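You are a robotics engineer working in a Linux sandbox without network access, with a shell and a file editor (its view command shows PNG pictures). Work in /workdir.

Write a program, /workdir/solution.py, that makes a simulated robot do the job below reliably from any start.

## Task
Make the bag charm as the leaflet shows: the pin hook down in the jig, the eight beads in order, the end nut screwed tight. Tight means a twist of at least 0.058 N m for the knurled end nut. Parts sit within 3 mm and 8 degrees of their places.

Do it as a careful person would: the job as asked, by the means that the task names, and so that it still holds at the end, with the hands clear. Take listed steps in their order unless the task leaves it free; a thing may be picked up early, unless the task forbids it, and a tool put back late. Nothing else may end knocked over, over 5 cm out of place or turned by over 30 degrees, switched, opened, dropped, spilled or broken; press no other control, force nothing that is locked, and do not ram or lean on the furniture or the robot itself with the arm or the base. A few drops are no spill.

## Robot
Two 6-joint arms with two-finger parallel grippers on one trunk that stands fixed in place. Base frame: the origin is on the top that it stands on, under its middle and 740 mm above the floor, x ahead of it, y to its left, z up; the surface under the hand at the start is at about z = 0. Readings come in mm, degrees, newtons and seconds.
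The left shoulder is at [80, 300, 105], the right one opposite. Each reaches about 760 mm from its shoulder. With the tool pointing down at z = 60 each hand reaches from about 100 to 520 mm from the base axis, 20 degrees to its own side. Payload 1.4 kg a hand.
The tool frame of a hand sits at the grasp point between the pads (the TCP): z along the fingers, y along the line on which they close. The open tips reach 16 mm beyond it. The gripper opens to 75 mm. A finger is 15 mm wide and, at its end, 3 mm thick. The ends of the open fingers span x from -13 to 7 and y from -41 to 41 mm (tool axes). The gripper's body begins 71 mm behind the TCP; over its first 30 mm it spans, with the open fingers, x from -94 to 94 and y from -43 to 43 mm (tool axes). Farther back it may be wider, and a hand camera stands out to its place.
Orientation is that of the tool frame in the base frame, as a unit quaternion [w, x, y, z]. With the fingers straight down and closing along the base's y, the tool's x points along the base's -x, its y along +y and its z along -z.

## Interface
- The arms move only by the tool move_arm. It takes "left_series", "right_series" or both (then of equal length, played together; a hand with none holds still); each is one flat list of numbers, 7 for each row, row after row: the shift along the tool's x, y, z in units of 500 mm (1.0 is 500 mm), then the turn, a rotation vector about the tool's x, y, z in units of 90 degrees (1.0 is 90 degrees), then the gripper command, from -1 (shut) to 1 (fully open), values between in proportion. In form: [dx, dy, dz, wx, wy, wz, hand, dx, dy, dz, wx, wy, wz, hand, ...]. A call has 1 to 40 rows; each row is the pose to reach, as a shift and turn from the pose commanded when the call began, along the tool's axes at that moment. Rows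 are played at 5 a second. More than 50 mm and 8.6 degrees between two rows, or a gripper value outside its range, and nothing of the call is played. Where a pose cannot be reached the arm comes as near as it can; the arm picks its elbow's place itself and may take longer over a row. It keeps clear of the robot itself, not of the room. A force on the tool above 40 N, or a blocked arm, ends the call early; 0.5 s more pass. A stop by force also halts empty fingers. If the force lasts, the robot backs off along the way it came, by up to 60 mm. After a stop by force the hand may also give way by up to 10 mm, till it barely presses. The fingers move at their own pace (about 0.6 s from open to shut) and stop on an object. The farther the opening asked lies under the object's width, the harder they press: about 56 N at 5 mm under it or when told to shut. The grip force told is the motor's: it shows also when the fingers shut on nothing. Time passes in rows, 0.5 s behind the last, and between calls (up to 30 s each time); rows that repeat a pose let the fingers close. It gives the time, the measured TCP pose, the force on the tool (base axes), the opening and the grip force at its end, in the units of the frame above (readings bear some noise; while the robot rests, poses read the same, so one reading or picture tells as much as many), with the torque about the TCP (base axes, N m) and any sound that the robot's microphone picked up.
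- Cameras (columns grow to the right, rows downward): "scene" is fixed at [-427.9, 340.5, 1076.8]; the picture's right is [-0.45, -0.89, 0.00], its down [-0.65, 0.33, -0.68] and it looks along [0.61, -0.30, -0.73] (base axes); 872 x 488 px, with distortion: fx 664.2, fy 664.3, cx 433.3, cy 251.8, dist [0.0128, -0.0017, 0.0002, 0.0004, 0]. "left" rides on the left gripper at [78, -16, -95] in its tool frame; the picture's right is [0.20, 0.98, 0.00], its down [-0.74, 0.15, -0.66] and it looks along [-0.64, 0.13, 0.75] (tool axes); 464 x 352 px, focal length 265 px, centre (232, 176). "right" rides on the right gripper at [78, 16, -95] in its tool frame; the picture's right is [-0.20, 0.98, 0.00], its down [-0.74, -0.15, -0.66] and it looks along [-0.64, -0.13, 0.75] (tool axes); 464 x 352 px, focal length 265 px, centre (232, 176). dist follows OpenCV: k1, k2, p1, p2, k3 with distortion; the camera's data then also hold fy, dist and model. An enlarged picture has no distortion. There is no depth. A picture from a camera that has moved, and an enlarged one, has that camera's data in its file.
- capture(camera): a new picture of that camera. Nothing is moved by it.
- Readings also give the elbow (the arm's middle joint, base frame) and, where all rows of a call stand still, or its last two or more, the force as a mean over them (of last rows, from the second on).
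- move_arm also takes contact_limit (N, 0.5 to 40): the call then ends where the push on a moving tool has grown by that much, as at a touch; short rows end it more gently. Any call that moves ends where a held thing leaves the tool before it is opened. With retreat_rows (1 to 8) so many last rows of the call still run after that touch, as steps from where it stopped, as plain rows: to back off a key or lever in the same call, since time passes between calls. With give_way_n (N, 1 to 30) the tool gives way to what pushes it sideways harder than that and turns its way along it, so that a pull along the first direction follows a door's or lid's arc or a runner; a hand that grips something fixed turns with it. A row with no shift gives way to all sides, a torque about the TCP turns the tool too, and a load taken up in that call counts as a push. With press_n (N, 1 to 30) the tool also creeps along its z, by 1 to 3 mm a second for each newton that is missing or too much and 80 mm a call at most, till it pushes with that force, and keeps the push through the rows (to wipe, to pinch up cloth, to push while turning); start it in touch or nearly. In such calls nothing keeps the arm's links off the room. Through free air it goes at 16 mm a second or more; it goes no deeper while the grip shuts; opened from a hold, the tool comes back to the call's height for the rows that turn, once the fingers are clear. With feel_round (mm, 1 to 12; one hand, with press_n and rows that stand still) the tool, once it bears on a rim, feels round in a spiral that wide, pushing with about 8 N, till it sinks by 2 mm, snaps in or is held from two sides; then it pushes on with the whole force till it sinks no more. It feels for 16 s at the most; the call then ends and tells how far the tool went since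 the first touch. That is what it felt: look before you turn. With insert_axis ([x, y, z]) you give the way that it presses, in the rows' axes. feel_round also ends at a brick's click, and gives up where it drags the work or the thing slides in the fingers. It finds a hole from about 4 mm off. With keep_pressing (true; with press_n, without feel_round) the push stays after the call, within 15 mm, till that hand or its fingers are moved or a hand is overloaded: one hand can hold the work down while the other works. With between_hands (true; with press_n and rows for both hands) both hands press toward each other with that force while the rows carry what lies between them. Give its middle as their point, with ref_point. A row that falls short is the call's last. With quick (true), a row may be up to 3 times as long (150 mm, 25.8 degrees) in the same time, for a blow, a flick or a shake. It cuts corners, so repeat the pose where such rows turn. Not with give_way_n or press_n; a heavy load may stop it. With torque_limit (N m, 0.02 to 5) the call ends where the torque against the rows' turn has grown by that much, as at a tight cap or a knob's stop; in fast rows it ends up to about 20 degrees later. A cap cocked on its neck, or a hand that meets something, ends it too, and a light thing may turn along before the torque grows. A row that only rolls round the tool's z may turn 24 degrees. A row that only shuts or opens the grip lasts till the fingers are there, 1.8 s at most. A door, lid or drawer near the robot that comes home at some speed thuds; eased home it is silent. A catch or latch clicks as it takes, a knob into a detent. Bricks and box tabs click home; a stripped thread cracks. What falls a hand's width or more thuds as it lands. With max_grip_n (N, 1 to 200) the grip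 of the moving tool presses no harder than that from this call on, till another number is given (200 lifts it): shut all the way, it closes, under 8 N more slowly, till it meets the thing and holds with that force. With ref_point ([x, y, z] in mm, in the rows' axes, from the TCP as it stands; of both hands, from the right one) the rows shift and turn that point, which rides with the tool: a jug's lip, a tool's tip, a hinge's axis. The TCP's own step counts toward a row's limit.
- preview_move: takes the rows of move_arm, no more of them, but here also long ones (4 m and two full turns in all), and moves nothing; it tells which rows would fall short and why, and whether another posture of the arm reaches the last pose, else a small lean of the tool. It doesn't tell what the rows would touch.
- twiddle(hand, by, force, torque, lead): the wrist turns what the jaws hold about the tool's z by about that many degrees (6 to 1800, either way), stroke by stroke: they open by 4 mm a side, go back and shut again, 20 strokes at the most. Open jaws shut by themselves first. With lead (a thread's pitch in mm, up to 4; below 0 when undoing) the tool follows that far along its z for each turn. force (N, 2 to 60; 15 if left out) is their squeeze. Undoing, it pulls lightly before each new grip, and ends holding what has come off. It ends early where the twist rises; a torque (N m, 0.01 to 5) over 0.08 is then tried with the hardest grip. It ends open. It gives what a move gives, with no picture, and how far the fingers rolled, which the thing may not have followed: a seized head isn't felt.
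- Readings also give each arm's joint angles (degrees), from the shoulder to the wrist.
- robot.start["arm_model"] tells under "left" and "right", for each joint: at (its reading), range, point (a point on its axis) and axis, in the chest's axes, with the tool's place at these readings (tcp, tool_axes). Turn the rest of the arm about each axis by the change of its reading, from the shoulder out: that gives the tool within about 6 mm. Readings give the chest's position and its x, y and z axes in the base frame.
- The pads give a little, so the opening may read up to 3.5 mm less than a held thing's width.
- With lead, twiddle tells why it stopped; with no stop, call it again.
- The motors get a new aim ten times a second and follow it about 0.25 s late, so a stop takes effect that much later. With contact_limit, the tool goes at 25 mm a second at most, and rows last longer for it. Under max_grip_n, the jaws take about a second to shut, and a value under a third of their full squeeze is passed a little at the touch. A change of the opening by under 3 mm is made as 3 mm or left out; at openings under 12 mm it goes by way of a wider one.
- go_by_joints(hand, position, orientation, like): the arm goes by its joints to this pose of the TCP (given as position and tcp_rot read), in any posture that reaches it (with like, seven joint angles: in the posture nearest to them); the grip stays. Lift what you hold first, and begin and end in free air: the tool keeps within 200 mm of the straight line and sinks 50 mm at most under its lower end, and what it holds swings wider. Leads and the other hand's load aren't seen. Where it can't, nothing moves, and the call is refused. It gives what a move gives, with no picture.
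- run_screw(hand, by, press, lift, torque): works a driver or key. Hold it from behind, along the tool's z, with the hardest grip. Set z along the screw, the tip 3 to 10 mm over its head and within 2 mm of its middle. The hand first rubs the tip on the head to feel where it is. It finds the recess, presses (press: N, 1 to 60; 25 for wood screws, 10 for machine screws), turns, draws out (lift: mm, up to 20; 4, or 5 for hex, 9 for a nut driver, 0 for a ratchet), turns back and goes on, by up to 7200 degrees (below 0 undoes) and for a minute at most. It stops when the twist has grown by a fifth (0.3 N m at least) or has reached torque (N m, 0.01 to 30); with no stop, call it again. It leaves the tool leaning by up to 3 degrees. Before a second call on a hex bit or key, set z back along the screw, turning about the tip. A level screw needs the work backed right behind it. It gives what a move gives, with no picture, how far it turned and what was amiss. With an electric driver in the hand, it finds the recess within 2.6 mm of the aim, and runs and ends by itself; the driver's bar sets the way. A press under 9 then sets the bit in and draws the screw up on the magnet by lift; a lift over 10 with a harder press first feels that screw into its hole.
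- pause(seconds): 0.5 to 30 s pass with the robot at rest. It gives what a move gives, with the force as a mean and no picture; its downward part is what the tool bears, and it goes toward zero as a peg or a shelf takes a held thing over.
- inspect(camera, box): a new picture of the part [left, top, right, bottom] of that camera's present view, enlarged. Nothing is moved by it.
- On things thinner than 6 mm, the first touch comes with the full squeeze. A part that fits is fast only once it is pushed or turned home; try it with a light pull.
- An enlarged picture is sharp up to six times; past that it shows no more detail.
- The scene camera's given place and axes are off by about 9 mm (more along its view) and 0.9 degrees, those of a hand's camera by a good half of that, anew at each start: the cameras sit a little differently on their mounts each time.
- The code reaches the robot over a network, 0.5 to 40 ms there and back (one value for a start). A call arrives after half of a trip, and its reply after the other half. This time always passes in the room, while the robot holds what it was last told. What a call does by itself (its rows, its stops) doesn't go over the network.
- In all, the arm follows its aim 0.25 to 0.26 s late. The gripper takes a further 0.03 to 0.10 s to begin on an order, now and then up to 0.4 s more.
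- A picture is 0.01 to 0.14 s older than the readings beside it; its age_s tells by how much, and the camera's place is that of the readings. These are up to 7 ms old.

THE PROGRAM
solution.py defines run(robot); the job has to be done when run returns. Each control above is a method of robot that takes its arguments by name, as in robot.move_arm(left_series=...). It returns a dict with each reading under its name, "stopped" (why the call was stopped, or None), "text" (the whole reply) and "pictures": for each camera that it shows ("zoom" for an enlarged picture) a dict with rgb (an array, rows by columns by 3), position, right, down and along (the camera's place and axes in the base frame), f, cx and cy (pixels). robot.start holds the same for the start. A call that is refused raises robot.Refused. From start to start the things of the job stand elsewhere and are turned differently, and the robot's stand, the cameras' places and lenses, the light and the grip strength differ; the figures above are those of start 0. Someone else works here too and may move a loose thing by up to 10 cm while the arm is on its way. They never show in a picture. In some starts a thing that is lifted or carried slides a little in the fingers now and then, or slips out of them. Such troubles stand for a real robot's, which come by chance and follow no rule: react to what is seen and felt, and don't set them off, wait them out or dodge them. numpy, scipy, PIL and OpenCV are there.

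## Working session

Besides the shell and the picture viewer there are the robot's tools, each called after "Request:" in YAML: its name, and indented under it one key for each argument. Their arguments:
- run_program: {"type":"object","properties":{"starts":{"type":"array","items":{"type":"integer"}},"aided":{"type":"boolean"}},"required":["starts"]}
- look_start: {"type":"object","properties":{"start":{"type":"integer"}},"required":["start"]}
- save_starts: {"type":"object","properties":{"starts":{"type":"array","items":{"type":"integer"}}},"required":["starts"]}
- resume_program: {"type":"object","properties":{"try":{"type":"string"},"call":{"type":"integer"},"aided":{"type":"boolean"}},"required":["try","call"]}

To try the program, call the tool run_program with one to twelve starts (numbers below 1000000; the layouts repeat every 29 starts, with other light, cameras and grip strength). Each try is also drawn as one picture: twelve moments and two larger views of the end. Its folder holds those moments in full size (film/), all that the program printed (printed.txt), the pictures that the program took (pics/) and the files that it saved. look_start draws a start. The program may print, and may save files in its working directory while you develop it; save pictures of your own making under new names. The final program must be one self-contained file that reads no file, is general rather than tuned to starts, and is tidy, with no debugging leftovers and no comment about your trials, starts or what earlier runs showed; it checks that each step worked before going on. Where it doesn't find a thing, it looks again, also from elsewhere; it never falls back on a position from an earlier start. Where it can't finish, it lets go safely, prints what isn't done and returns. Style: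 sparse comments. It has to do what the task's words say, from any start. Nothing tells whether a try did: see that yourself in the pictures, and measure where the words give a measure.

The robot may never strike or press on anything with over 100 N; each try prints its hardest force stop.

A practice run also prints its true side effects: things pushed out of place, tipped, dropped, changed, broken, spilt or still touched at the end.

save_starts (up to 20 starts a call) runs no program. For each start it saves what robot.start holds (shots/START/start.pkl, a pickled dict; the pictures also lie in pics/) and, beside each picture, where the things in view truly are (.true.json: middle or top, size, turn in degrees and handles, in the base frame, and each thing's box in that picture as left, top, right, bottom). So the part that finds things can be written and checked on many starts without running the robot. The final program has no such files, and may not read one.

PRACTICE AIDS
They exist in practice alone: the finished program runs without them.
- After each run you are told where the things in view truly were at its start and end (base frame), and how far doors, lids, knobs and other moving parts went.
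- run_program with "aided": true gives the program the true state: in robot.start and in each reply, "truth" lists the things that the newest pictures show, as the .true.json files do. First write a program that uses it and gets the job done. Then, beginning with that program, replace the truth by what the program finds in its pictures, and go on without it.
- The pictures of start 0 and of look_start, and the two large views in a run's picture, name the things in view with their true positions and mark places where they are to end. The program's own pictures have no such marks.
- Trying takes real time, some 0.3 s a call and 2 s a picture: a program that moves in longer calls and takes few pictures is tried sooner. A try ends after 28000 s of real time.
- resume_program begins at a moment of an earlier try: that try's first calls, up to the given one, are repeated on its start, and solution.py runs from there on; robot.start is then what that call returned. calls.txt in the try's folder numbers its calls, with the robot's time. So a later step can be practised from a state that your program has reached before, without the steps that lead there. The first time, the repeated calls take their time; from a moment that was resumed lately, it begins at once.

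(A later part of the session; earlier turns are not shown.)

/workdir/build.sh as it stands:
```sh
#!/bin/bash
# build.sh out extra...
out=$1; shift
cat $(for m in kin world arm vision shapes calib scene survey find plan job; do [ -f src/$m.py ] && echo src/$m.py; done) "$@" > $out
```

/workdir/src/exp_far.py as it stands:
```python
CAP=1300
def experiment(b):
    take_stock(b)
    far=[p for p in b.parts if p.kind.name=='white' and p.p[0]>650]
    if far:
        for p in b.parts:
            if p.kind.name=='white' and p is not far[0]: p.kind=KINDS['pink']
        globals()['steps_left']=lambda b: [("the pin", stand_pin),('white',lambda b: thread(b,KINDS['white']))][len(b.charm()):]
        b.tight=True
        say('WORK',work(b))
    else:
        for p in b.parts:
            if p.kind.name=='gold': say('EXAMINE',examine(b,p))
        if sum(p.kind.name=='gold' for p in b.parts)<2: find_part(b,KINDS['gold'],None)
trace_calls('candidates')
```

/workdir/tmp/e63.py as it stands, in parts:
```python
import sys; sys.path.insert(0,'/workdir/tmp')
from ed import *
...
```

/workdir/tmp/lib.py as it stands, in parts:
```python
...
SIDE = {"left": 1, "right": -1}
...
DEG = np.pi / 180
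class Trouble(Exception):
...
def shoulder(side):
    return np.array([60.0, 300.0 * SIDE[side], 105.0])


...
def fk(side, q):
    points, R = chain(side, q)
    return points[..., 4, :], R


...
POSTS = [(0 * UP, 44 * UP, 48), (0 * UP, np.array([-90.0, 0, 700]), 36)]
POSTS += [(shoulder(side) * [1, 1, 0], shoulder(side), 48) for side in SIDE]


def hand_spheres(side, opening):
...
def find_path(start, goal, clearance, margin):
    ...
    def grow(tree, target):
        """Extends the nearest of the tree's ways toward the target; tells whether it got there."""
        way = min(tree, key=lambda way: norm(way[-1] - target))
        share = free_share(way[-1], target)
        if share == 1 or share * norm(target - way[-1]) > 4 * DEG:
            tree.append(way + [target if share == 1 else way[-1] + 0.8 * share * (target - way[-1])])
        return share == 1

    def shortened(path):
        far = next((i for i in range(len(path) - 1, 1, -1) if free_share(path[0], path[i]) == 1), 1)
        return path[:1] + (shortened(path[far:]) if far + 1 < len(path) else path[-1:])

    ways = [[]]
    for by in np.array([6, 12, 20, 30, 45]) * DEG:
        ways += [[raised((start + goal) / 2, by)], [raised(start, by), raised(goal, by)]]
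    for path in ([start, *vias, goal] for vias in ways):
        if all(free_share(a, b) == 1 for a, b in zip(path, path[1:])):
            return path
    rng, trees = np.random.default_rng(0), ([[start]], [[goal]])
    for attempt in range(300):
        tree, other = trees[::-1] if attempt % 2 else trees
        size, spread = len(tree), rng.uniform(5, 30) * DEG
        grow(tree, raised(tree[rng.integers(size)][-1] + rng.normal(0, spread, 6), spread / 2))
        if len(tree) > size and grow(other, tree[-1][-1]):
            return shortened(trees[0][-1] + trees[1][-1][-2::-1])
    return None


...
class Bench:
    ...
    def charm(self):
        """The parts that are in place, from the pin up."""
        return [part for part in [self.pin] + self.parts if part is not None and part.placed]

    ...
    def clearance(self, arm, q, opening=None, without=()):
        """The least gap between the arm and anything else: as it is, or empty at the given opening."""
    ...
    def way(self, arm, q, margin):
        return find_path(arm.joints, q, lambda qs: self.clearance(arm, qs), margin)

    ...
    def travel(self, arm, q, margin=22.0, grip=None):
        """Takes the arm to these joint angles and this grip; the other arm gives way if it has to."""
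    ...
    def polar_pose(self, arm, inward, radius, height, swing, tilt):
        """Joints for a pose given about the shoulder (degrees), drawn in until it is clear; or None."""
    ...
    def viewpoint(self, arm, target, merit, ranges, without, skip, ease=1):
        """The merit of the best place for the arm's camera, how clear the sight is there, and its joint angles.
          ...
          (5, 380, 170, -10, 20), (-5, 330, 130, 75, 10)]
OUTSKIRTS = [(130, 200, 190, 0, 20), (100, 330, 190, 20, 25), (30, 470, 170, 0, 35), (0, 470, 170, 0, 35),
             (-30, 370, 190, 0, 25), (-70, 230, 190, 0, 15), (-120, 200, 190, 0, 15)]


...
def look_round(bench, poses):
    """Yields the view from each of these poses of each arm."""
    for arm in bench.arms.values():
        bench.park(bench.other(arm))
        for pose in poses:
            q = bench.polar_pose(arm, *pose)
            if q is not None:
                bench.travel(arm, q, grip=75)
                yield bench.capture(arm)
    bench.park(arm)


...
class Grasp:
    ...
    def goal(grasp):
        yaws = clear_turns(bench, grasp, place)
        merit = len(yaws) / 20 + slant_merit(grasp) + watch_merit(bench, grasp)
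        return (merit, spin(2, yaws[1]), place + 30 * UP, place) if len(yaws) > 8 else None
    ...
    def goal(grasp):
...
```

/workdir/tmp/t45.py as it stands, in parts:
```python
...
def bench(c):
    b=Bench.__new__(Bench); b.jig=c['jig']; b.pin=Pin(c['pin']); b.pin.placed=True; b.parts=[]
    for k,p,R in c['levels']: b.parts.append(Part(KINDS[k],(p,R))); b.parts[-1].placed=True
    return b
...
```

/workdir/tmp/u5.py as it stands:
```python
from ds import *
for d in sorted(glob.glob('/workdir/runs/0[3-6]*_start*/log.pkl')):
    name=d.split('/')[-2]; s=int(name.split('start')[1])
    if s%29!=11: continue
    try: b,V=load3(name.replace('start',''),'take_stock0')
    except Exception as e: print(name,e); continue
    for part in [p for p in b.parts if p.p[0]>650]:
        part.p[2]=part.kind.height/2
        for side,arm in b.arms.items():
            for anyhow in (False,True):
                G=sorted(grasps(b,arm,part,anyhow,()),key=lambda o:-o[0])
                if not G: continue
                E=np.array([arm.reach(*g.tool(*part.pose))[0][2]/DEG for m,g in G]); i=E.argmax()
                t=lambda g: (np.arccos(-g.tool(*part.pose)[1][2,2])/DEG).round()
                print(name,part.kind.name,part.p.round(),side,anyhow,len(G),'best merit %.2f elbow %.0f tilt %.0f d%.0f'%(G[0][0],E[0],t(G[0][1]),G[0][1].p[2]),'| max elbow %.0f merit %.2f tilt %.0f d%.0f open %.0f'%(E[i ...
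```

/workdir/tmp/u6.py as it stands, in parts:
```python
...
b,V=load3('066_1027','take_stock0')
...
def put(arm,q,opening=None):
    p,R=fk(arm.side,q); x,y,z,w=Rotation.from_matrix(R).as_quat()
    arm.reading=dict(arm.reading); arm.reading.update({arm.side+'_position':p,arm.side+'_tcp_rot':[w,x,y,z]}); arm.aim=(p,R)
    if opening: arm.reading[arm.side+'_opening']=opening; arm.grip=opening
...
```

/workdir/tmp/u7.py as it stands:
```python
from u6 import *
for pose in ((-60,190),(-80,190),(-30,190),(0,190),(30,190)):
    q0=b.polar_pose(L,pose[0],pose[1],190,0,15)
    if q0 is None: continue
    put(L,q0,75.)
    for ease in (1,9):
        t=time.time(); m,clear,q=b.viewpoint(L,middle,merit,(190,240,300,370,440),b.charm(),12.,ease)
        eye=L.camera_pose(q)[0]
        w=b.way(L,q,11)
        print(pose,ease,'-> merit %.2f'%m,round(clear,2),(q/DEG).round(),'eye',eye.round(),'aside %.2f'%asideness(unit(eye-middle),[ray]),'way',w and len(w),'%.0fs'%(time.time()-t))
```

```bash
cd /workdir; cp -r src tmp/src_v14pre; cat > tmp/e1.py <<'EOF'
import sys
sys.path.insert(0,'/workdir/tmp'); from ed import *
sub('survey','''OUTSKIRTS = [(130, 200, 190, 0, 20), (100, 330, 190, 20, 25), (30, 470, 170, 0, 35), (0, 470, 170, 0, 35),
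             (-30, 370, 190, 0, 25), (-70, 230, 190, 0, 15), (-120, 200, 190, 0, 15)]''',
'''OUTSKIRTS = [(130, 200, 190, 0, 20), (100, 330, 190, 20, 25), (30, 470, 170, 0, 35), (0, 470, 170, 0, 35),
             (0, 200, 130, -90, 10), (-40, 200, 130, -90, 10), (-30, 370, 190, 0, 25), (-70, 230, 190, 0, 15),
             (-120, 200, 190, 0, 15), (-120, 200, 130, -90, 10)]''')
sub('world','''    for path in ([start, *vias, goal] for vias in ways):
''','''    ways.append([np.r_[q[0], REARED] for q in (start, goal)])
    for path in ([start, *vias, goal] for vias in ways):
''')
sub('world','''POSTS += [(shoulder(side) * [1, 1, 0], shoulder(side), 48) for side in SIDE]
''','''POSTS += [(shoulder(side) * [1, 1, 0], shoulder(side), 48) for side in SIDE]
REARED = np.array([-30, 85, -40, 0, 0]) * DEG       # a posture in which an arm swings over the other's hand
''')
EOF
python tmp/e1.py; sed -n 150,203p src/find.py; cat tmp/u6.py; ./build.sh tmp/lib.py; time python tmp/u7.py
```

```text
    cells = [place for p, R in bench.boards for place in p + np.c_[x, y, 0 * x + 19] @ R.T]
    things, fresh = [part.p for part in bench.parts], []
    for place in blobs + spots + cells:
        above = place[None] * [1, 1, 0] + 20 * UP
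        if (all(norm(place[:2] - p[:2]) > 15 for p in things) and min(norm(place - shoulder(side)) for side in SIDE) < 740
                and bench.distance(above, bench.parts + bench.boards)[0] > 2):
            things.append(place)
            fresh.append(place)
    if near is not None:
        fresh.sort(key=lambda place: norm(place[:2] - near[:2]) > 130)
    return fresh[:12] + [place for place in fresh[12:] if bench.ground(place) == BOARD_TOP or kind is NUT][:30]


def hunt(bench, kind, views, near, moves):
    """Checks the candidates in close-ups, first from the scene camera, then from up to moves places of an arm."""
    places = candidates(bench, kind, views, near)
    for move in range(moves + 1):
        if not places:
            break
        try:
            camera = bench.look(places[0], slanting([]), (240, 300, 370), skip=15.0) if move else bench.scene
        except Trouble:
            places.pop(0)
            continue
        whole = bench.zoom(camera, (0, 0), 1)
        hidden, checked = bench.hidden(whole), [0]
        for number, place in enumerate(places):
            uv = whole.project(place)
            if whole.inside(uv, 25) and not hidden[int(uv[1]), int(uv[0])] and (not move or norm(place - whole.eye) < 400):
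                checked.append(number)
                fit = recognise(bench, bench.close_up(camera, place, 40), kind, place, 24)
                if fit and all(norm(fit.p - part.p) > 12 for part in bench.parts):
                    bench.parts.append(Part(kind, fit.pose))
                    return bench.parts[-1]
        places = [place for number, place in enumerate(places) if not move or number not in checked]
    return None


def fresh_views(bench, near):
    """Yields ever wider sets of views: around the place where a thing was lost, then of the whole table."""
    if near is None:
        yield bench.views
    else:
        views = []
        for _ in range(3):
            arm = bench.look(near, slanting([unit(view.eye - near) for view in views]), (300, 370), skip=30.0)
            views.append(bench.capture(arm))
        yield views
    for poses in (OUTSKIRTS, SURVEY + OUTSKIRTS):
        views = list(look_round(bench, poses))
        yield views + scene_tiles(bench)


def find_part(bench, kind, near):
from ds import *
b,V=load3('066_1027','take_stock0')
d='/workdir/runs/065_start1027'
def pic(n):
    p=glob.glob(d+'/pics/%03d_*.json'%n); j=json.load(open(p[0])); j['position']=np.array(j['position']); return j
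def put(arm,q,opening=None):
    p,R=fk(arm.side,q); x,y,z,w=Rotation.from_matrix(R).as_quat()
    arm.reading=dict(arm.reading); arm.reading.update({arm.side+'_position':p,arm.side+'_tcp_rot':[w,x,y,z]}); arm.aim=(p,R)
    if opening: arm.reading[arm.side+'_opening']=opening; arm.grip=opening
L,R=b.arms['left'],b.arms['right']
b.pin=Pin(seat_of(b,PIN)); b.pin.placed=True
for name in ORDER[:5]:
    part=next(p for p in b.parts if p.kind.name==name and not p.placed); b.remove(part); part.p,part.R=seat_of(b,part.kind); part.placed=True; b.add(part)
cube=next(p for p in b.parts if p.kind.name=='purple'); b.remove(cube)
put(R,R.picture_joints(pic(578)),17.); print('right',(R.joints/DEG).round())
g=Grasp(R,cube,np.zeros(3),np.eye(3),17,30); g.note(b.pin.at(PIN_TIP+20),b.pin.R)
middle=b.pin.at(PIN_TIP+4); eye=R.camera_pose(R.joints)[0]; ray=unit(eye-middle); closing=R.pose[1][:,1]
def merit(way):
    aside = asideness(way, [ray]); behind=np.maximum(np.abs(way @ closing) - 0.7, 0); rep=np.maximum(way@ray-.85,0)
    return 3 * np.minimum(aside, 0.85) - 2 * np.abs(way[:, 2] - 0.3) - 8 * (behind + rep)
starts={'park':L.joints,'590':L.picture_joints(pic(590)),'655':L.picture_joints(pic(655))}
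if __name__=='__main__':
  for n,q0 in starts.items():
    put(L,q0,75.)
    t=time.time(); m,clear,q=b.viewpoint(L,middle,merit,(190,240,300,370,440),b.charm(),12.)
    print(n,(q0/DEG).round(),'clear0 %.0f'%b.clearance(L,q0),'-> merit %.2f'%m,clear,(q/DEG).round(),'eye',L.camera_pose(q)[0].round(),'gap %.0f'%b.clearance(L,q),'%.0fs'%(time.time()-t))
    print('   line',b.clearance(L,np.linspace(q0,q,15)).round())
    for margin in (22,17.6,11):
        t=time.time(); w=b.way(L,q,margin); print('   ',margin,w and len(w),'%.0fs'%(time.time()-t))
        if w: break
right [ 68.   5.  82.  63. -12. -17.]
(-60, 190) 1 -> merit 2.11 0.15 [-125.  -30.   97.   78.  -28.  -40.] eye [-36. 229. 287.] aside 0.82 way None 14s
(-60, 190) 9 -> merit 9.81 0.15 [-18. -55. 127.  58.  23.  20.] eye [117. 279. 198.] aside 0.34 way 2 0s
(-80, 190) 1 -> merit 2.06 0.15 [-125.  -30.   97.   78.  -28.  -40.] eye [-36. 229. 287.] aside 0.82 way None 13s
(-80, 190) 9 -> merit 9.76 0.15 [-18. -55. 127.  58.  23.  20.] eye [117. 279. 198.] aside 0.34 way 2 0s
(-30, 190) 1 -> merit 2.20 0.15 [-125.  -30.   97.   78.  -28.  -40.] eye [-36. 229. 287.] aside 0.82 way 4 14s
(-30, 190) 9 -> merit 9.89 0.15 [-18. -55. 127.  58.  23.  20.] eye [117. 279. 198.] aside 0.34 way 2 0s
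(0, 190) 1 -> merit 2.28 0.15 [-125.  -30.   97.   78.  -28.  -40.] eye [-36. 229. 287.] aside 0.82 way None 13s
(0, 190) 9 -> merit 9.94 0.15 [-18. -55. 127.  58.  23.  20.] eye [117. 279. 198.] aside 0.34 way 2 0s
real	0m58.928s
user	0m57.345s
sys	0m0.564s
```

```bash
cd /workdir; python tmp/u8.py; cat src/plan.py
```

```text
right [ 68.   5.  82.  63. -12. -17.]


# ---------------------------------------------------------------- planning

LIFT, RETREAT = 50.0, 40.0


class Grasp:
    """How an arm holds a part: the part's place and axes in the tool's axes."""

    def __init__(self, arm, part, p, R, width, opening):
        self.arm, self.part, self.p, self.R = arm, part, p, R
        self.width, self.opening, self.home = width, opening, None

    def tool(self, p, R):
        """The tool's pose that gives the part this pose."""
        R = R @ self.R.T
        return p - R @ self.p, R

    def held(self):
        p, R = self.arm.pose
        return p + R @ self.p, R @ self.R

    @property
    def pads(self):
        p, R = self.arm.pose
        return p + 12 * R[:, 2]

    def slip(self, p, R):
        """How far the pads would have moved on the part if it had this pose."""
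        place, axes = self.held()
        return norm((self.pads - p) @ R - (self.pads - place) @ axes)

    def holds(self):
        return max(min(self.width, self.part.kind.width) - 4.5, 0.8) < self.arm.opening < self.width + 2.5

    def note(self, p, R):
        """Takes this as the part's present pose."""
        place, axes = self.arm.pose
        self.p, self.R = (p - place) @ axes, axes.T @ R
        spheres = self.part.spheres()
        self.arm.load = np.c_[self.p + spheres[:, :3] @ self.R.T, spheres[:, 3]]

    def bring(self, p, R, **options):
        self.arm.go(*self.tool(p, R), **options)


def ways_to_take(part, anyhow):
    """Tool axes in the part's axes, the point on its axis to grip and the width there.

    Taken anyhow, it may be held by its ends or by a hand that is rolled to reach far, and a cube may be met askew.
    """
    kind, tilts = part.kind, np.arange(-180, 180, 5) * DEG
    if kind is PIN:
        around, tilt, station = grid(np.arange(0, 360, 10) * DEG, tilts, [36.0, 50, 65, 80, 95])
        axes = orient(around, tilt)
        short = ((np.array([[HOOK_END], [PIN_TIP]]) - station) * axes[:, 2, 2]).min(0) > -56     # of the fingers' roots
        return axes[short], station[short], np.full(short.sum(), kind.width)
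    axes = orient(*grid(np.arange(0, 360, 90 if kind.square else 10) * DEG, tilts))
    ways = [(axes, kind.width)]
    if anyhow:
        ways += [(spin(0, s * np.pi / 2) @ orient(0.0, tilts), kind.height) for s in (-1, 1)]
    if anyhow and kind.square:
        ways += [(part.R.T @ spin(2, s * 18 * DEG) @ part.R @ axes, 1.26 * kind.width) for axes, _ in ways for s in (-1, 1)]
    elif anyhow:
        heading, tilt, roll = grid(*[np.arange(*span) * DEG for span in ((-90, 90, 7.5), (47.5, 56, 1.25), (-30, 31, 5))])
        ways.append((part.R.T @ orient(heading, tilt) @ spin(2, roll), kind.width))
    widths = np.concatenate([np.full(len(axes), width) for axes, width in ways])
    return np.concatenate([axes for axes, _ in ways]), np.zeros(len(widths)), widths


def lift_from(arm, p):
    """The way up from a place; at arm's length it slants inward, beside the arm's foot outward."""
    outward = (p - shoulder(arm.side)) * [1, 1, 0]
    return LIFT * UP + unit(outward) * np.interp(norm(outward), [70, 130, 610, 810], [20, 0, 0, -100])[..., None]


def grasps(bench, arm, part, anyhow, without):
    """The ways in which the arm can take the part where it lies, with their merits."""
    axes, station, width = ways_to_take(part, anyhow)
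    way, depth = grid(np.flatnonzero((part.R @ axes)[:, 2, 2] < (-0.56 if anyhow else -0.67)), [9.0, 11, 12.5, 14, 14.8])
    R = part.R @ axes[way]
    point = np.c_[np.where(R[:, 2, 0] > 0.3, -1.5, np.interp(depth, [9, 15], [-1.5, 1.5])), 0 * depth, depth]
    hold = point - station[way, None] * axes[way, 2]
    p = part.p - np.einsum("nij,nj->ni", R, hold)
    up = lift_from(arm, p)
    q, room = arm.reach(np.array([p, p - 15 * R[..., 2], p - LIFT * R[..., 2], p + 0.3 * up, p + up]), R)
    bend, gap, play = q[0, :, 2] / DEG, np.zeros(len(p)), np.zeros(len(p))
    room = np.where(anyhow | (bend > 44), room.min(0), 0)   # near full stretch the arm is unsteady
    without = [part, bench.other(arm), *without]
    deepest = np.full(len(axes), np.inf)
    for size, deep in itertools.product(np.unique(width), np.unique(depth)):
        test = np.flatnonzero((room > 4) & (width[way] == size) & (depth == deep) & (deepest[way] > deep - 2.2))
        for slack in (-3.0, 5.0, 9.0, 16.0)[part.placed:]:
            found = bench.clearance(arm, q[0, test], size + slack + 3, without)
            test, found = test[found > 1], found[found > 1]
            clear = bench.clearance(arm, q[1:, test], size + slack + 3, without).min(0) > 2
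            test = test[clear]
            gap[test], play[test] = found[clear], slack
        deepest[way[test]] = np.minimum(deepest[way[test]], deep)
    merit = (0.2 * np.minimum(gap, 4) + 0.08 * play + 0.03 * np.minimum(room, 25) - 0.25 * np.maximum(depth - 10, 0)
             - 0.01 * station[way] - 2 * np.abs(R[:, 2, 1]) - 0.3 * np.maximum(width[way] - part.kind.width, 0))
    merit[play > 0] += 0.08 * (np.minimum(leeway(arm, q[0, play > 0]), 15) + np.minimum(bend[play > 0] - 48, 0))
    return [(merit[i], Grasp(arm, part, hold[i], axes[way[i]].T, width[way[i]], width[way[i]] + play[i]))
            for i in np.flatnonzero(play > 0)]


def placing(bench, grasp, axes, places, need, merit):
    """The best of these axes for taking the part down through the places, the first `need` at least.

    Gives its merit, the axes, the first place and the last clear one; or None.
    A part that is already held gets by with less room.
    """
    arm = grasp.arm
    least_room, least_gap = (1.5, -0.5) if len(arm.load) else (5, 1.5)
    places = np.broadcast_to(places, (len(axes),) + np.shape(places)[-2:])
    p, R = grasp.tool(places, axes[:, None])
    q, room = arm.reach(p, R)
    room = np.minimum.accumulate(np.minimum(room, arm.reach(p[:, -1:] - RETREAT * R[..., 2], R)[1] + 3), 1)
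    merit = merit + 0.03 * np.minimum(room[:, need - 1], 25) + 0.2 * np.minimum(room[:, need - 1] - 5, 0)
    merit += bench.whim(len(merit))
    rows = np.flatnonzero((room[:, need - 1] > least_room) & (merit > -5))
    rows = rows[np.argsort(-merit[rows])[:24]]
    gap = np.minimum.accumulate(bench.clearance(arm, q[rows], grasp.width + 10, [grasp.part, bench.other(arm)]), 1)
    count = np.maximum(np.sum((gap > 1.5) & (room[rows] > 5), 1), need)
    options = [(merit[i] + 0.005 * norm(places[i, n - 1] - places[i, 0]) + 0.1 * min(clear, 5),
                axes[i], places[i, 0], places[i, n - 1])
               for i, n, clear in zip(rows, count, gap[:, need - 1]) if clear > least_gap]
    return max(options, key=lambda option: option[0], default=None)


def permitted(grasp, vias, spare):
    """Whether the robot's guard lets the hand go in, with so much to spare, and lift the part."""
    arm, (p, R) = grasp.arm, grasp.tool(*grasp.part.pose)
    nearest = min((foot for foot, _, _ in POSTS), key=lambda foot: norm(foot - p))
    steps = np.array([-LIFT * R[:, 2], -15 * R[:, 2], spare * unit(nearest - p), lift_from(arm, p)])
    return arm.may_pass(arm.reach(p + steps, R)[0], grasp.opening, vias)


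def pegged_to(bench, part):
    """The board on one of whose pegs a loose bead sits, or None."""
    for board in bench.boards if part.kind is not PIN else ():
        if to_fixture(part.p * [1, 1, 0], board, BOARD_BOXES[1:]) < part.kind.width / 2 - 2.5:
            return board
    return None


def free_swings(bench, grasp, board):
    """The row of yaws, to both sides, by which the hand is free to turn a bead on its peg."""
    arm, (place, axes), yaws = grasp.arm, grasp.part.pose, np.arange(-5, 6) * 7 * DEG
    q, room = arm.reach(*grasp.tool(place + 8 * UP, spin(2, yaws) @ axes))
    free = (room > 2) & (bench.clearance(arm, q, grasp.opening, [bench.other(arm), board, grasp.part]) > 12)
    rows = ndimage.label(free | (yaws == 0))[0]
    return yaws[rows == rows[yaws == 0]]


def propping(bench, grasp, board):
    """The merit and the pose of the other hand's shut fingers that hold a board down beside a grasp; or None."""
    helper, (centre, axes), bead = bench.other(grasp.arm), board, grasp.part.p * [1, 1, 0]
    side, heading, tilt = grid(*[np.arange(0, 360, 20) * DEG] * 2, np.array([-35, -30, 30]) * DEG)
    spots, R = bead + 30 * spin(2, side) @ X, orient(heading, tilt)
    p = spots + (BOARD_TOP + 3) * UP - 16 * R[..., 2]
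    q, room = helper.reach(np.array([p, p - 45 * R[..., 2], p - 90 * R[..., 2]]), R)
    inside = (BOARD_HALF - np.abs((spots - centre) @ axes)[:, :2]).min(1)
    good = (room > 5).all(0) & (inside > 8) & (to_fixture(spots, board, BOARD_BOXES[1:]) > 12)
    good[good] = bench.clearance(helper, q[:, good], 0, [grasp.arm, grasp.part, board]).min(0) > 3
    apart = np.full(len(p), -99.0)
    apart[good] = between_arms(helper.side, q[:, good], grasp.arm.reach(*grasp.tool(*grasp.part.pose))[0]).mean(0)
    merit = np.minimum(apart, 10) / 10 + inside / 40 + 0.3 * min(len(free_swings(bench, grasp, board)), 9)
    best = merit.argmax()
    return (merit[best], p[best], R[best]) if apart[best] > -30 else None


def plan(bench, part, goal, anyhow=False, without=()):
    """The best grasp from which goal(grasp) finds a placing, or None."""
    best, by_heading = {}, part.kind is PIN or pegged_to(bench, part)
    for arm in bench.arms.values():
        options, vias = sorted(grasps(bench, arm, part, anyhow, without), key=lambda option: -option[0]), []
        if options and bench.daring:
            p, R = options[0][1].tool(*part.pose)
            vias = (bench.way(arm, arm.reach(p - LIFT * R[:, 2], R)[0], 15.0) or [])[1:]
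        for merit, grasp in options:
            pose = np.r_[grasp.R[:, 2], grasp.R[:, 0], grasp.p @ grasp.R[:, 2] // 15] if by_heading else grasp.R[:, 2]
            key = arm, tuple(np.round(pose, 2))
            if key not in best and (not bench.daring or permitted(grasp, vias, max(2.5 - bench.setbacks, 0))):
                best[key] = merit, grasp
    leaning = {arm: 3 * bench.whim() for arm in bench.arms.values()}
    options = [(merit + found[0] + leaning[grasp.arm], grasp)
               for merit, grasp in best.values() for found in [goal(grasp)] if found]
    return max(options, key=lambda option: option[0], default=(0, None))[1]


def watch_merit(bench, grasp):
    """An arm whose foot is near the jig has little room to look at what the other one holds there."""
    return 0.025 * min(norm((bench.jig[0] - shoulder(bench.other(grasp.arm).side))[:2]) - 320, 0)


def into_jig(bench):
    centre, R = bench.jig
    places = centre + (JIG_TOP + np.array([[50], [35], [15], [0]])) * UP
    return lambda grasp: placing(bench, grasp, R @ spin(2, [0, np.pi]), places, 4, watch_merit(bench, grasp))


def slant_merit(grasp):
    return -1.5 * np.abs(grasp.R[0, 2] * np.sign(grasp.R[2, 2]) - 0.45)


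def onto_pin(bench, kind, seat):
    """The goal of a bead whose middle is to come to this height on the pin."""
    axes = bench.jig[1] @ spin(2, np.arange(0, 360, 90 if kind.square else 10) * DEG)
    axes = np.r_[axes, axes @ spin(0, np.pi)]
    heights = np.arange(seat, PIN_TIP + kind.height / 2 + 32, 6.0)[::-1]
    need = np.sum(heights > PIN_TIP - kind.height / 2 - 10)
    places = bench.pin.p + heights[:, None] * bench.pin.R[:, 2]
    return lambda grasp: placing(bench, grasp, axes, places, need, slant_merit(grasp) + watch_merit(bench, grasp))


def clear_turns(bench, grasp, place):
    """The longest clockwise row of yaws that a part held upright can take at a place and above it."""
    arm, yaws = grasp.arm, np.arange(0, -720, -5) * DEG
    p, R = grasp.tool(place + np.array([[[0]], [[15]], [[32]]]) * UP, spin(2, yaws[:72]))
    q, room = arm.reach(p, R)
    good = (room > 5).all(0) & (arm.reach(p[0] - 25 * R[..., 2], R)[1] > 2)
    if good.any():
        good[good] = bench.clearance(arm, q[:, good], grasp.opening, [grasp.part, bench.pin, bench.other(arm)]).min(0) > 1.5
    rows = ndimage.label(np.tile(good, 2))[0]
    yaws = yaws[rows == np.bincount(rows, rows > 0).argmax()] if good.any() else yaws[:0]
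    return yaws[max(0, len(yaws) - 29) // 2:][:29]


def onto_thread(bench, place):
    """The goal of the nut: over the pin, with room to turn it clockwise."""
    def goal(grasp):
        yaws = clear_turns(bench, grasp, place)
        merit = len(yaws) / 20 + slant_merit(grasp) + watch_merit(bench, grasp)
        return (merit, spin(2, yaws[1]), place + 30 * UP, place) if len(yaws) > 8 else None
    return goal


def crown_grasp(bench, part, place):
    """A grasp of the charm's top at a place that leaves room to turn, and its yaws."""
    options = [Grasp(arm, part, 13.3 * UP, orient(0.0, tilt * DEG).T, part.kind.width, 26.0)
               for tilt in (30, 25, 35, 40) for arm in bench.arms.values()]
    options = [(grasp, clear_turns(bench, grasp, place)) for grasp in options]
    grasp, yaws = max(options, key=lambda option: min(len(option[1]), 22))
    if len(yaws) < 9:
        raise Trouble("there is no room at the top of the charm")
    return grasp, yaws


def free_spot(bench, arm, part):
    inward, radius = grid(np.arange(-40, 100, 5) * DEG, np.arange(220, 400, 20.0))
    spots = shoulder(arm.side) * [1, 1, 0] + radius[:, None] * (spin(2, -SIDE[arm.side] * inward) @ X)
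    radii = np.arange(0, 130 if part.kind is PIN else 80, 12)
    heights = bench.distance(spots[:, None, None] + np.array([ring(r, 24, 24) for r in radii]), [part]).min(2)
    return spots[np.argmax(np.cumprod(heights > 22, 1).sum(1) - norm(spots - bench.jig[0]) / 200)]


def lies_free(bench, pin, spot, ways):
    """Whether the pin, laid about a spot in these directions, has bare table under it."""
    return bench.distance(spot + 24 * UP + np.arange(-95, 96, 10)[:, None] * ways[..., None, :], [pin]).min(-1) > 22


def handy_way(bench, arm, spot, part):
    """The direction in which a part lies best at a spot, and its worth: outward, or so that the pin can reach the jig."""
    outward = unit((spot - shoulder(arm.side)) * [1, 1, 0])
    for angle in (90, -90, 125, -125, 0, 180) if part.kind is PIN else ():
        way = spin(2, -SIDE[arm.side] * angle * DEG) @ outward
        laid = Pin(lying_pin(spot + 4.5 * UP, way, np.pi / 2))
        if lies_free(bench, part, spot, way) and plan(bench, laid, into_jig(bench), without=[part]):
            return way, 1.0
    return outward, 0.2 if part.kind is PIN else 1.0


def onto_table(bench, part):
    """The goal of a part that is put down in a free place, upright or lying so that it can be taken well."""
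    spots = {arm: free_spot(bench, arm, part) for arm in bench.arms.values()}
    ways = {arm: handy_way(bench, arm, spot, part) for arm, spot in spots.items()}
    heading, tilt = grid(np.arange(0, 360, 15) * DEG, np.arange(-45, 46, 5) * DEG)
    kind, is_pin = part.kind, part.kind is PIN

    def goal(grasp):
        axes, (way, worth) = orient(heading, tilt) @ grasp.R, ways[grasp.arm]
        if 0.1 < abs(grasp.R[1, 2]) < 0.9 and not is_pin:
            axes = np.r_[axes, spin(2, np.unique(heading)) @ part.R]
        axis = axes[..., 2]
        slant, along = np.arccos(np.clip(axis[:, 2], -1, 1)) / DEG, unit(axis[:, :2]) @ way[:2]
        if kind.name not in ("nut", "pin"):
            slant, along = np.minimum(slant, 180 - slant), np.abs(along)
        merit = np.select([slant < (0 if is_pin else 16), np.abs(slant - 90) < (3 if is_pin else 31), slant > 170],
                          [4 - slant / 10, 2 * worth * along - np.abs(slant - 90) / 20, -9.0 if is_pin else -3.0], -9.0)
        if is_pin:      # each time its hook comes to lie a little flatter
            flatter = 8 * abs(grasp.R[1, 0]) - 12 * (part.R[2] @ grasp.R[1]) ** 2
            merit[merit > -5] += flatter - 3.0 * ~lies_free(bench, part, spots[grasp.arm], axis[merit > -5])
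        low = np.full(len(axes), 7.5) if is_pin else -(axes[:, 2] @ kind.shape.points.T).min(1)
        places = spots[grasp.arm] - 60 * is_pin * axis[:, None] + (low[:, None] + [LIFT, 20, 6, 3.5, 1.5])[..., None] * UP
        found = placing(bench, grasp, axes, places, 5, merit)
        return placing(bench, grasp, axes, places, 3, merit) if found is None and len(grasp.arm.load) else found
    return goal


def back_home(grasp):
    """The goal of a part that goes back with the hand to where that took it."""
    p, R = grasp.home
    place = p + R @ grasp.p
    return 0.0, R @ grasp.R, place + lift_from(grasp.arm, p), place + UP
```

```bash
cd /workdir; cat > tmp/u11.py <<'EOF'
from u6 import *
q0=b.polar_pose(L,-60,190,190,0,15); put(L,q0,75.)
m,clear,q=b.viewpoint(L,middle,merit,(190,240,300,370,440),b.charm(),12.,1)
print((q0/DEG).round(),(q/DEG).round())
for rear in ([-30,85,-40,0,0],[-40,95,-20,0,0],[-30,70,-40,0,0],[-20,60,-40,0,0],[-10,50,-40,0,0],[-10,40,0,0,0],[-20,60,0,0,0],[-40,80,0,0,0],[-30,60,30,0,0]):
    r=np.array(rear)*DEG; path=[q0,np.r_[q0[0],r],np.r_[q[0],r],q]
    print(rear,fk('left',path[1])[0].round(),[b.clearance(L,np.linspace(a,c,30)).min().round() for a,c in zip(path,path[1:])], b.clearance(L,np.linspace(path[1],path[2],14)).round())
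EOF
python tmp/u11.py
```

```text
right [ 68.   5.  82.  63. -12. -17.]
[ 63. -22. 106.  77.  -1.   2.] [-125.  -30.   97.   78.  -28.  -40.]
[-30, 85, -40, 0, 0] [132. 442. 744.] [np.float64(89.0), np.float64(45.0), np.float64(-180.0)] [114. 114. 114. 114. 114. 114. 114. 114. 114. 114. 114.  67.  45.  66.]
[-40, 95, -20, 0, 0] [146. 470. 669.] [np.float64(56.0), np.float64(56.0), np.float64(-131.0)] [56. 56. 56. 56. 56. 56. 56. 56. 56. 56. 56. 56. 56. 56.]
[-30, 70, -40, 0, 0] [ 80. 339. 800.] [np.float64(-182.0), np.float64(-182.0), np.float64(-182.0)] [-182. -182. -182. -182. -182. -182. -182. -182. -182. -182. -182. -182. -182. -182.]
[-20, 60, -40, 0, 0] [ 99. 376. 820.] [np.float64(-15.0), np.float64(-15.0), np.float64(-197.0)] [-15. -15. -15. -15. -15. -15. -15. -15. -15. -15. -15. -15. -15. -15.]
[-10, 50, -40, 0, 0] [119. 416. 832.] [np.float64(89.0), np.float64(45.0), np.float64(-214.0)] [158. 162. 162. 162. 162. 162. 162. 159. 155. 154. 125.  74.  46.  62.]
[-10, 40, 0, 0, 0] [152. 481. 793.] [np.float64(89.0), np.float64(38.0), np.float64(-189.0)] [147. 147. 147. 147. 147. 147. 147. 147. 147. 147. 113.  65.  38.  59.]
[-20, 60, 0, 0, 0] [164. 504. 735.] [np.float64(89.0), np.float64(34.0), np.float64(-169.0)] [133. 148. 156. 156. 156. 156. 156. 130. 111. 106.  99.  56.  35.  34.]
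[-40, 80, 0, 0, 0] [128. 434. 689.] [np.float64(-142.0), np.float64(-142.0), np.float64(-142.0)] [-142. -142. -142. -142. -142. -142. -142. -142. -142. -142. -142. -142. -142. -142.]
[-30, 60, 30, 0, 0] [146. 468. 658.] [np.float64(-90.0), np.float64(-90.0), np.float64(-90.0)] [-90. -90. -90. -90. -90. -90. -90. -90. -90. -90. -90. -90. -90. -90.]
```

View /workdir/tmp/o.png

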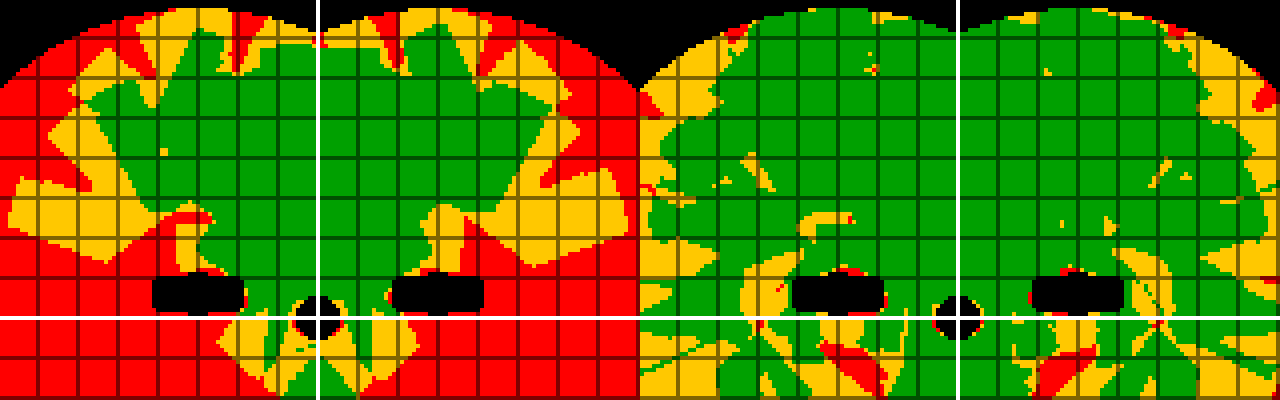

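```bash
cd /workdir; cat > tmp/e2.py <<'EOF'
import sys
sys.path.insert(0,'/workdir/tmp'); from ed import *
sub('world','''    ways.append([np.r_[q[0], REARED] for q in (start, goal)])
''','')
sub('world','''    for attempt in range(300):
        tree, other''','''    for tree, swings in zip(trees, np.linspace([start[0], goal[0]], [goal[0], start[0]], 9).T):
        all(grow(tree, np.r_[swing, REARED]) for swing in swings)
    for attempt in range(300):
        tree, other''')
EOF
python tmp/e2.py; ./build.sh tmp/lib.py; cat > tmp/u12.py <<'EOF'
from u6 import *
for pose in ((-60,190),(-80,190),(0,190)):
    q0=b.polar_pose(L,pose[0],pose[1],190,0,15); put(L,q0,75.)
    m,clear,q=b.viewpoint(L,middle,merit,(190,240,300,370,440),b.charm(),12.,1)
    for margin in (22,11):
        t=time.time(); w=b.way(L,q,margin); print(pose,margin,w and (np.array(w)/DEG).round(),'%.0fs'%(time.time()-t))
        if w: break
EOF
python tmp/u12.py
```

```text
right [ 68.   5.  82.  63. -12. -17.]
(-60, 190) 22 [[  63.  -22.  106.   77.   -1.    2.]
 [ -55.  -30.   85.  -40.    0.    0.]
 [-132.  -46.   96.   43.  -31.  -53.]
 [-125.  -30.   97.   78.  -28.  -40.]] 2s
(-80, 190) 22 [[  83.  -21.  105.   77.   -1.    2.]
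 [  63.  -39.  101.  -34.    7.  -29.]
 [-124.  -45.   97.   22.  -27.  -37.]
 [-135.  -44.   98.   46.  -29.  -54.]
 [-125.  -30.   97.   78.  -28.  -40.]] 3s
(0, 190) 22 [[   0.  -23.  106.   78.   -0.   -1.]
 [ -47.  -30.   85.  -40.    0.    0.]
 [-132.  -46.   96.   43.  -31.  -53.]
 [-125.  -30.   97.   78.  -28.  -40.]] 2s
```

```bash
cd /workdir; cat > tmp/e3.py <<'EOF'
import sys
sys.path.insert(0,'/workdir/tmp'); from ed import *
sub('survey','''            if q is not None:
                bench.travel(arm, q, grip=75)''','''            if q is not None and bench.way(arm, q, 11.0):
                bench.travel(arm, q, grip=75)''')
EOF
python tmp/e3.py; ./build.sh tmp/lib.py; timeout 200 python tmp/u5.py 2>&1 | tail -30; ./build.sh solution.py src/dev.py src/full.py src/exp_far.py; nproc
```

```text
045_start214 orange [691.  42.  12.] left True 18 best merit 0.26 elbow 41 tilt 51 d15 | max elbow 41 merit 0.26 tilt 51 d15 open 34
045_start214 white [690. -61.   9.] right True 312 best merit 3.23 elbow 50 tilt 48 d11 | max elbow 63 merit 1.30 tilt 52 d15 open 29
046_start243 orange [697.  42.  12.] left True 7 best merit -0.11 elbow 38 tilt 51 d15 | max elbow 38 merit -0.11 tilt 51 d15 open 34
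046_start243 white [697. -61.   9.] right True 295 best merit 3.15 elbow 48 tilt 48 d11 | max elbow 61 merit 1.30 tilt 52 d15 open 29
050_start243 list index out of range
053_start330 orange [695.  43.  12.] left True 14 best merit -0.08 elbow 38 tilt 51 d15 | max elbow 38 merit -0.08 tilt 51 d15 open 34
053_start330 white [699. -61.   9.] right True 272 best merit 3.10 elbow 48 tilt 49 d12 | max elbow 59 merit 1.30 tilt 52 d15 open 29
066_start1026 orange [695.  44.  12.] left True 16 best merit 0.03 elbow 39 tilt 51 d15 | max elbow 39 merit 0.03 tilt 51 d15 open 34
066_start1026 white [699. -62.   9.] right True 287 best merit 3.11 elbow 49 tilt 49 d12 | max elbow 59 merit 1.30 tilt 52 d15 open 29
2
```

Request:
run_program:
  starts: [1026,1027]
  aided: true

```text
start 1026: the program ran to its end; ended at 338 s after 275 calls; force stops 0; side effects: none; picture: runs/067_start1026/film.png
truly, at the start (base frame, mm): charm pin middle [546.0, 113.0, 22.0], turned 79.0 degrees; gold disc bead middle [269.0, 100.0, 5.0], turned 39.0 degrees; teal barrel bead middle [312.0, -113.0, 10.0], turned -106.0 degrees; white round bead middle [6.0, -94.0, 9.0], turned -153.0 degrees; large orange bead middle [692.0, 38.0, 12.0], turned 165.0 degrees; white round bead middle [695.0, -63.0, 9.0], turned 175.0 degrees; purple cube bead middle [338.0, 91.0, 9.0], turned -41.0 degrees; teal barrel bead middle [407.0, 94.0, 10.0], turned 12.0 degrees; gold disc bead middle [286.0, -14.0, 7.0], turned 142.0 degrees; knurled end nut middle [437.0, -85.0, 8.0], turned -79.0 degrees; leaflet middle [439.0, 336.0, 133.0], turned -16.0 degrees; pin rest middle [550.0, 112.0, 13.0], turned -11.0 degrees; pink round bead middle [540.0, 35.0, 19.0], turned 0.0 degrees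; bead board middle [540.0, 5.0, 8.0], turned 0.0 degrees; bead board middle [160.0, 5.0, 8.0], turned 0.0 degrees; black barrel bead middle [160.0, -25.0, 20.0], turned 0.0 degrees
truly, at the end (base frame, mm): charm pin middle [350.0, -20.0, 93.0], turned 0.0 degrees; gold disc bead middle [269.0, 100.0, 5.0], turned 39.0 degrees; teal barrel bead middle [312.0, -113.0, 10.0], turned -106.0 degrees; white round bead middle [6.0, -94.0, 9.0], turned -153.0 degrees; large orange bead middle [692.0, 38.0, 12.0], turned 165.0 degrees; white round bead middle [351.0, -20.0, 46.0], turned -135.0 degrees; purple cube bead middle [338.0, 91.0, 9.0], turned -41.0 degrees; teal barrel bead middle [407.0, 94.0, 10.0], turned 12.0 degrees; gold disc bead middle [286.0, -14.0, 7.0], turned 142.0 degrees; knurled end nut middle [437.0, -85.0, 8.0], turned -79.0 degrees; black barrel bead middle [160.0, -25.0, 20.0], turned 0.0 degrees; leaflet middle [439.0, 336.0, 133.0], turned -16.0 degrees; bead board middle [160.0, 5.0, 8.0], turned 0.0 degrees; pin rest middle [550.0, 112.0, 13.0], turned -11.0 degrees; pink round bead middle [540.0, 35.0, 19.0], turned 0.0 degrees; green cube bead middle [105.0, 35.0, 19.0], turned 0.0 degrees

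start 1027: the program ran to its end; ended at 428 s after 381 calls; force stops 0; side effects: none; picture: runs/067_start1027/film.png
truly, at the start (base frame, mm): charm pin middle [361.0, -185.0, 22.0], turned -8.0 degrees; teal barrel bead middle [280.0, -182.0, 20.0], turned -33.0 degrees; white round bead middle [318.0, 228.0, 9.0], turned 135.0 degrees; large orange bead middle [109.0, -3.0, 12.0], turned 31.0 degrees; purple cube bead middle [52.0, 72.0, 9.0], turned 9.0 degrees; teal barrel bead middle [267.0, 4.0, 10.0], turned -29.0 degrees; gold disc bead middle [329.0, 142.0, 5.0], turned 58.0 degrees; knurled end nut middle [284.0, -289.0, 8.0], turned 2.0 degrees; pin rest middle [361.0, -188.0, 13.0], turned -98.0 degrees; green cube bead middle [235.0, 295.0, 19.0], turned -90.0 degrees; bead board middle [205.0, 240.0, 8.0], turned -90.0 degrees; pink round bead middle [253.0, -137.0, 19.0], turned -90.0 degrees; black barrel bead middle [175.0, 240.0, 20.0], turned -90.0 degrees; bead board middle [223.0, -137.0, 8.0], turned -90.0 degrees; sealed bead jar middle [630.0, 440.0, 40.0], turned -81.0 degrees; cord spool middle [640.0, -420.0, 20.0], turned -99.0 degrees
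truly, at the end (base frame, mm): charm pin middle [361.0, -185.0, 22.0], turned -8.0 degrees; gold disc bead middle [132.0, 411.0, 5.0], turned 100.0 degrees; teal barrel bead middle [280.0, -182.0, 20.0], turned -33.0 degrees; white round bead middle [318.0, 228.0, 9.0], turned 135.0 degrees; large orange bead middle [109.0, -3.0, 12.0], turned 31.0 degrees; white round bead middle [239.0, -285.0, 9.0], turned 36.0 degrees; purple cube bead middle [52.0, 72.0, 9.0], turned 9.0 degrees; teal barrel bead middle [267.0, 4.0, 10.0], turned -29.0 degrees; gold disc bead middle [329.0, 142.0, 5.0], turned 58.0 degrees; knurled end nut middle [284.0, -289.0, 8.0], turned 2.0 degrees; green cube bead middle [235.0, 295.0, 19.0], turned -90.0 degrees; black barrel bead middle [175.0, 240.0, 20.0], turned -90.0 degrees; bead board middle [205.0, 240.0, 8.0], turned -90.0 degrees; bead board middle [223.0, -137.0, 8.0], turned -90.0 degrees; pin rest middle [361.0, -188.0, 13.0], turned -98.0 degrees
```

```bash
cd /workdir; grep -v '^ ' runs/067_start1027/out.txt | tail -40 | cut -c1-200; echo ------; tail -50 runs/067_start1026/out.txt | cut -c1-200
```

```text
------
 344 c216       go right [677.4 -61.7  27.5] err [-0.   0.2  2.4] F [-1.6, -1.5, -0.4] open 36.0
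 345 c217    refit(white@[696.3 -53.8   9.1] z[0. 0. 1.] (v130,v131)) -> None
 346 c220       go right [688.9 -57.3  18.2] err [ 0.3 -0.5 -0.1] F [10.5, 4.9, -0.8] open 36.0
 348 c221       shut right 25 -> 18.6
 350 c223   take(grasp(right hp[ 0.2  0.  12.5] axis[-0.75  0.   -0.66] open36) None) -> None
 353 c224    carry(grasp(right hp[ 0.2 -0.8 12.2] axis[-0.75 -0.   -0.66] open36)) -> (arr,[ 398.29 -176.87   10.82])
 356 c226       go right [ 391.3 -171.9   19.6] err [ 0.4 -0.  -0.2] F [1.4, 3.0, -0.6] open 18.3
 358 c229   put_down(grasp(right hp[ 0.2 -0.8 12.2] axis[-0.75 -0.   -0.66] open36)) -> None
 358 c229  restage(white@[698.7 -55.4   9. ] z[0. 0. 1.]) -> None
 361 c232  examine(white@[ 398.3 -176.9   10.8] z[ 0.05 -0.03  1.  ]) -> True
 366 c232  plan(white@[ 399.2 -176.3    9. ] z[ 0. -0.  1.]) -> grasp(right hp[-0.5  0.  11. ] axis[-0.5   0.   -0.87] open36)
 371 c234   park(left [0.59 0.2  1.85 0.93 0.54 1.42]) -> None
 373 c236   refit(white@[ 399.2 -176.3    9. ] z[ 0. -0.  1.] (v133)) -> None
 374 c237       go right [ 390.4 -166.5   31.3] err [ 0.3 -0.4  0. ] F [-2.7, -3.2, 0.2] open 35.4
 374 c238   refit(white@[ 399.3 -176.6    9. ] z[ 0. -0.  1.] (v133,v134)) -> None
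 375 c240       go right [ 395.3 -172.2   18.3] err [ 0.1  0.  -0.4] F [1.0, 1.0, 0.8] open 35.4
 377 c241       shut right 25 -> 19.4
 378 c243  take(grasp(right hp[-0.5  0.  11. ] axis[-0.5   0.   -0.87] open36)) -> None
 382 c244  carry(grasp(right hp[-0.3  0.2 10.9] axis[-0.5  -0.   -0.87] open36)) -> (arr,[351.2  -15.28  94.56])
 384 c246       go right [347.7 -19.8 210.4] err [-0.3 -0.  -0.4] F [-0.2, 0.2, -1.5] open 19.4
 385 c247    spot_held(v135 grasp(right hp[-0.3  0.2 10.9] axis[-0.5  -0.   -0.87] open36) (([350.79 -15.28 200.63],arr)) True) -> fit([350.  -14.3 200. ] z[0.   0.01 1.  ] s0.68 e56 sh0.92)
 392 c250    spot_held(v136 grasp(right hp[-0.3  0.2 10.9] axis[-0.5  -0.   -0.87] open36) (([349.95 -14.25 200.01],arr),([350.79 -15.28 200.63],arr)) False) -> fit([349.6 -15.9 199.9] z[0.01 0.01 1. 
 392 c250   measure(grasp(right hp[-0.3  0.2 10.9] axis[-0.5  -0.   -0.87] open36) [351.19 -15.29 184.06] 30 (,([351.19 -15.29 180.06],arr))) -> ([349.49 -14.62 200.2 ],arr)
 393 c251       go right [348.9 -20.6 210.7] err [ 0.1  0.2 -0.3] F [1.8, 3.8, 3.2] open 19.4
 394 c252    spot_held(v137 grasp(right hp[ 0.2  1.6 11.1] axis[-0.51  0.   -0.86] open36) (([351.36 -15.04 200.81],arr)) True) -> fit([351.3 -14.9 200.7] z[-0.01 -0.    1.  ] s0.68 e57 sh0.93)
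 395 c253    spot_held(v138 grasp(right hp[ 0.2  1.6 11.1] axis[-0.51  0.   -0.86] open36) (([351.34 -14.93 200.68],arr),([351.36 -15.04 200.81],arr)) False) -> fit([351.1 -16.4 201.5] z[-0. -0.  1.] 
 395 c253   measure(grasp(right hp[ 0.2  1.6 11.1] axis[-0.51  0.   -0.86] open36) [351.19 -15.29 184.06] 30 (,([351.19 -15.29 180.06],arr))) -> ([350.87 -15.34 200.92],arr)
 395 c253  align(grasp(right hp[-0.3  0.2 10.9] axis[-0.5  -0.   -0.87] open36) [351.19 -15.29 201.06] arr [351.19 -15.29 184.06] 30 (,([351.19 -15.29 180.06],arr))) -> arr
 397 c255       go right [349.5 -20.3 203.6] err [ 0.5 -0.1  0.4] F [-0.3, 0.6, 2.1] open 19.4
 398 c256    spot_held(v139 grasp(right hp[ 0.6  1.8 10.8] axis[-0.51  0.01 -0.86] open36) (([351.66 -15.42 194.46],arr)) True) -> fit([353.  -14.3 195.1] z[0. 0. 1.] s0.67 e56 sh0.93)
 398 c257    spot_held(v140 grasp(right hp[ 0.6  1.8 10.8] axis[-0.51  0.01 -0.86] open36) (([353.02 -14.34 195.08],arr),([351.66 -15.42 194.46],arr)) False) -> fit([351.6 -13.3 195. ] z[0.04 0.01 1. 
 398 c257   measure(grasp(right hp[ 0.6  1.8 10.8] axis[-0.51  0.01 -0.86] open36) [351.19 -15.29 184.06] 30 (,([351.19 -15.29 180.06],arr))) -> ([352.15 -15.02 195.48],arr)
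 402 c260       go right [349.  -20.7 202.6] err [-0.2  0.  -0.2] F [1.4, 1.4, 1.1] open 19.4
 403 c261    spot_held(v141 grasp(right hp[-0.5  1.7 10.2] axis[-0.51  0.   -0.86] open36) (([350.97 -15.29 193.89],arr)) True) -> fit([352.3 -15.  193.7] z[0. 0. 1.] s0.68 e56 sh0.93)
 403 c262    spot_held(v142 grasp(right hp[-0.5  1.7 10.2] axis[-0.51  0.   -0.86] open36) (([352.35 -14.98 193.68],arr),([350.97 -15.29 193.89],arr)) False) -> fit([351.5 -17.4 192.8] z[ 0.01 -0.    
 403 c262   measure(grasp(right hp[-0.5  1.7 10.2] axis[-0.51  0.   -0.86] open36) [351.19 -15.29 184.06] 30 (,([351.19 -15.29 180.06],arr))) -> ([351.83 -15.4  193.92],arr)
 403 c262  align(grasp(right hp[ 0.6  1.8 10.8] axis[-0.51  0.01 -0.86] open36) [351.19 -15.29 194.06] arr [351.19 -15.29 184.06] 30 (,([351.19 -15.29 180.06],arr))) -> arr
 405 c263       go right [348.1 -20.6 191.6] err [-0.  -0.8 -0.4] F [2.8, 3.3, 2.1] open 19.4
 408 c264       go right [348.1 -20.6 171.6] err [ 0.  -0.   0.9] F [1.5, 2.1, 1.3] open 19.4
 408 c264  lower(grasp(right hp[-0.9  1.  10.4] axis[-0.51  0.   -0.86] open36) ([351.19 -15.29 183.06],[351.19 -15.29 163.06]) arr) -> True
 409 c265   spot_held(v143 grasp(right hp[-0.9  1.  10.4] axis[-0.51  0.   -0.86] open36) (([351.26 -15.29 163.96],arr))) -> fit([352.1 -15.7 163.4] z[-0.01  0.01  1.  ] s0.55 e38 sh0.93)
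 409 c265  beside_pin(grasp(right hp[-0.9  1.  10.4] axis[-0.51  0.   -0.86] open36)) -> False
 412 c266       go right [348.1 -20.6 103.1] err [-0.2 -0.9  0.2] F [-3.2, -3.3, -1.3] open 19.4
 416 c270  confirm(white@[351.2 -15.3  45.6] z[-0. -0.  1.]) -> fit([352.4 -15.3  45.8] z[ 0.01 -0.    1.  ] s0.58 e37 sh0.79)
 417 c271 TRUTH charm [350 -20  93] y0 t0
 417 c271 checkpoint thread2
 421 c275   stance(1.80) -> ([352.06 -15.45  33.54],arr)
 421 c275  straighten() -> None
 421 c275 WORK None
 421 c275 END rss 481.4 cpu 126.982975254
```

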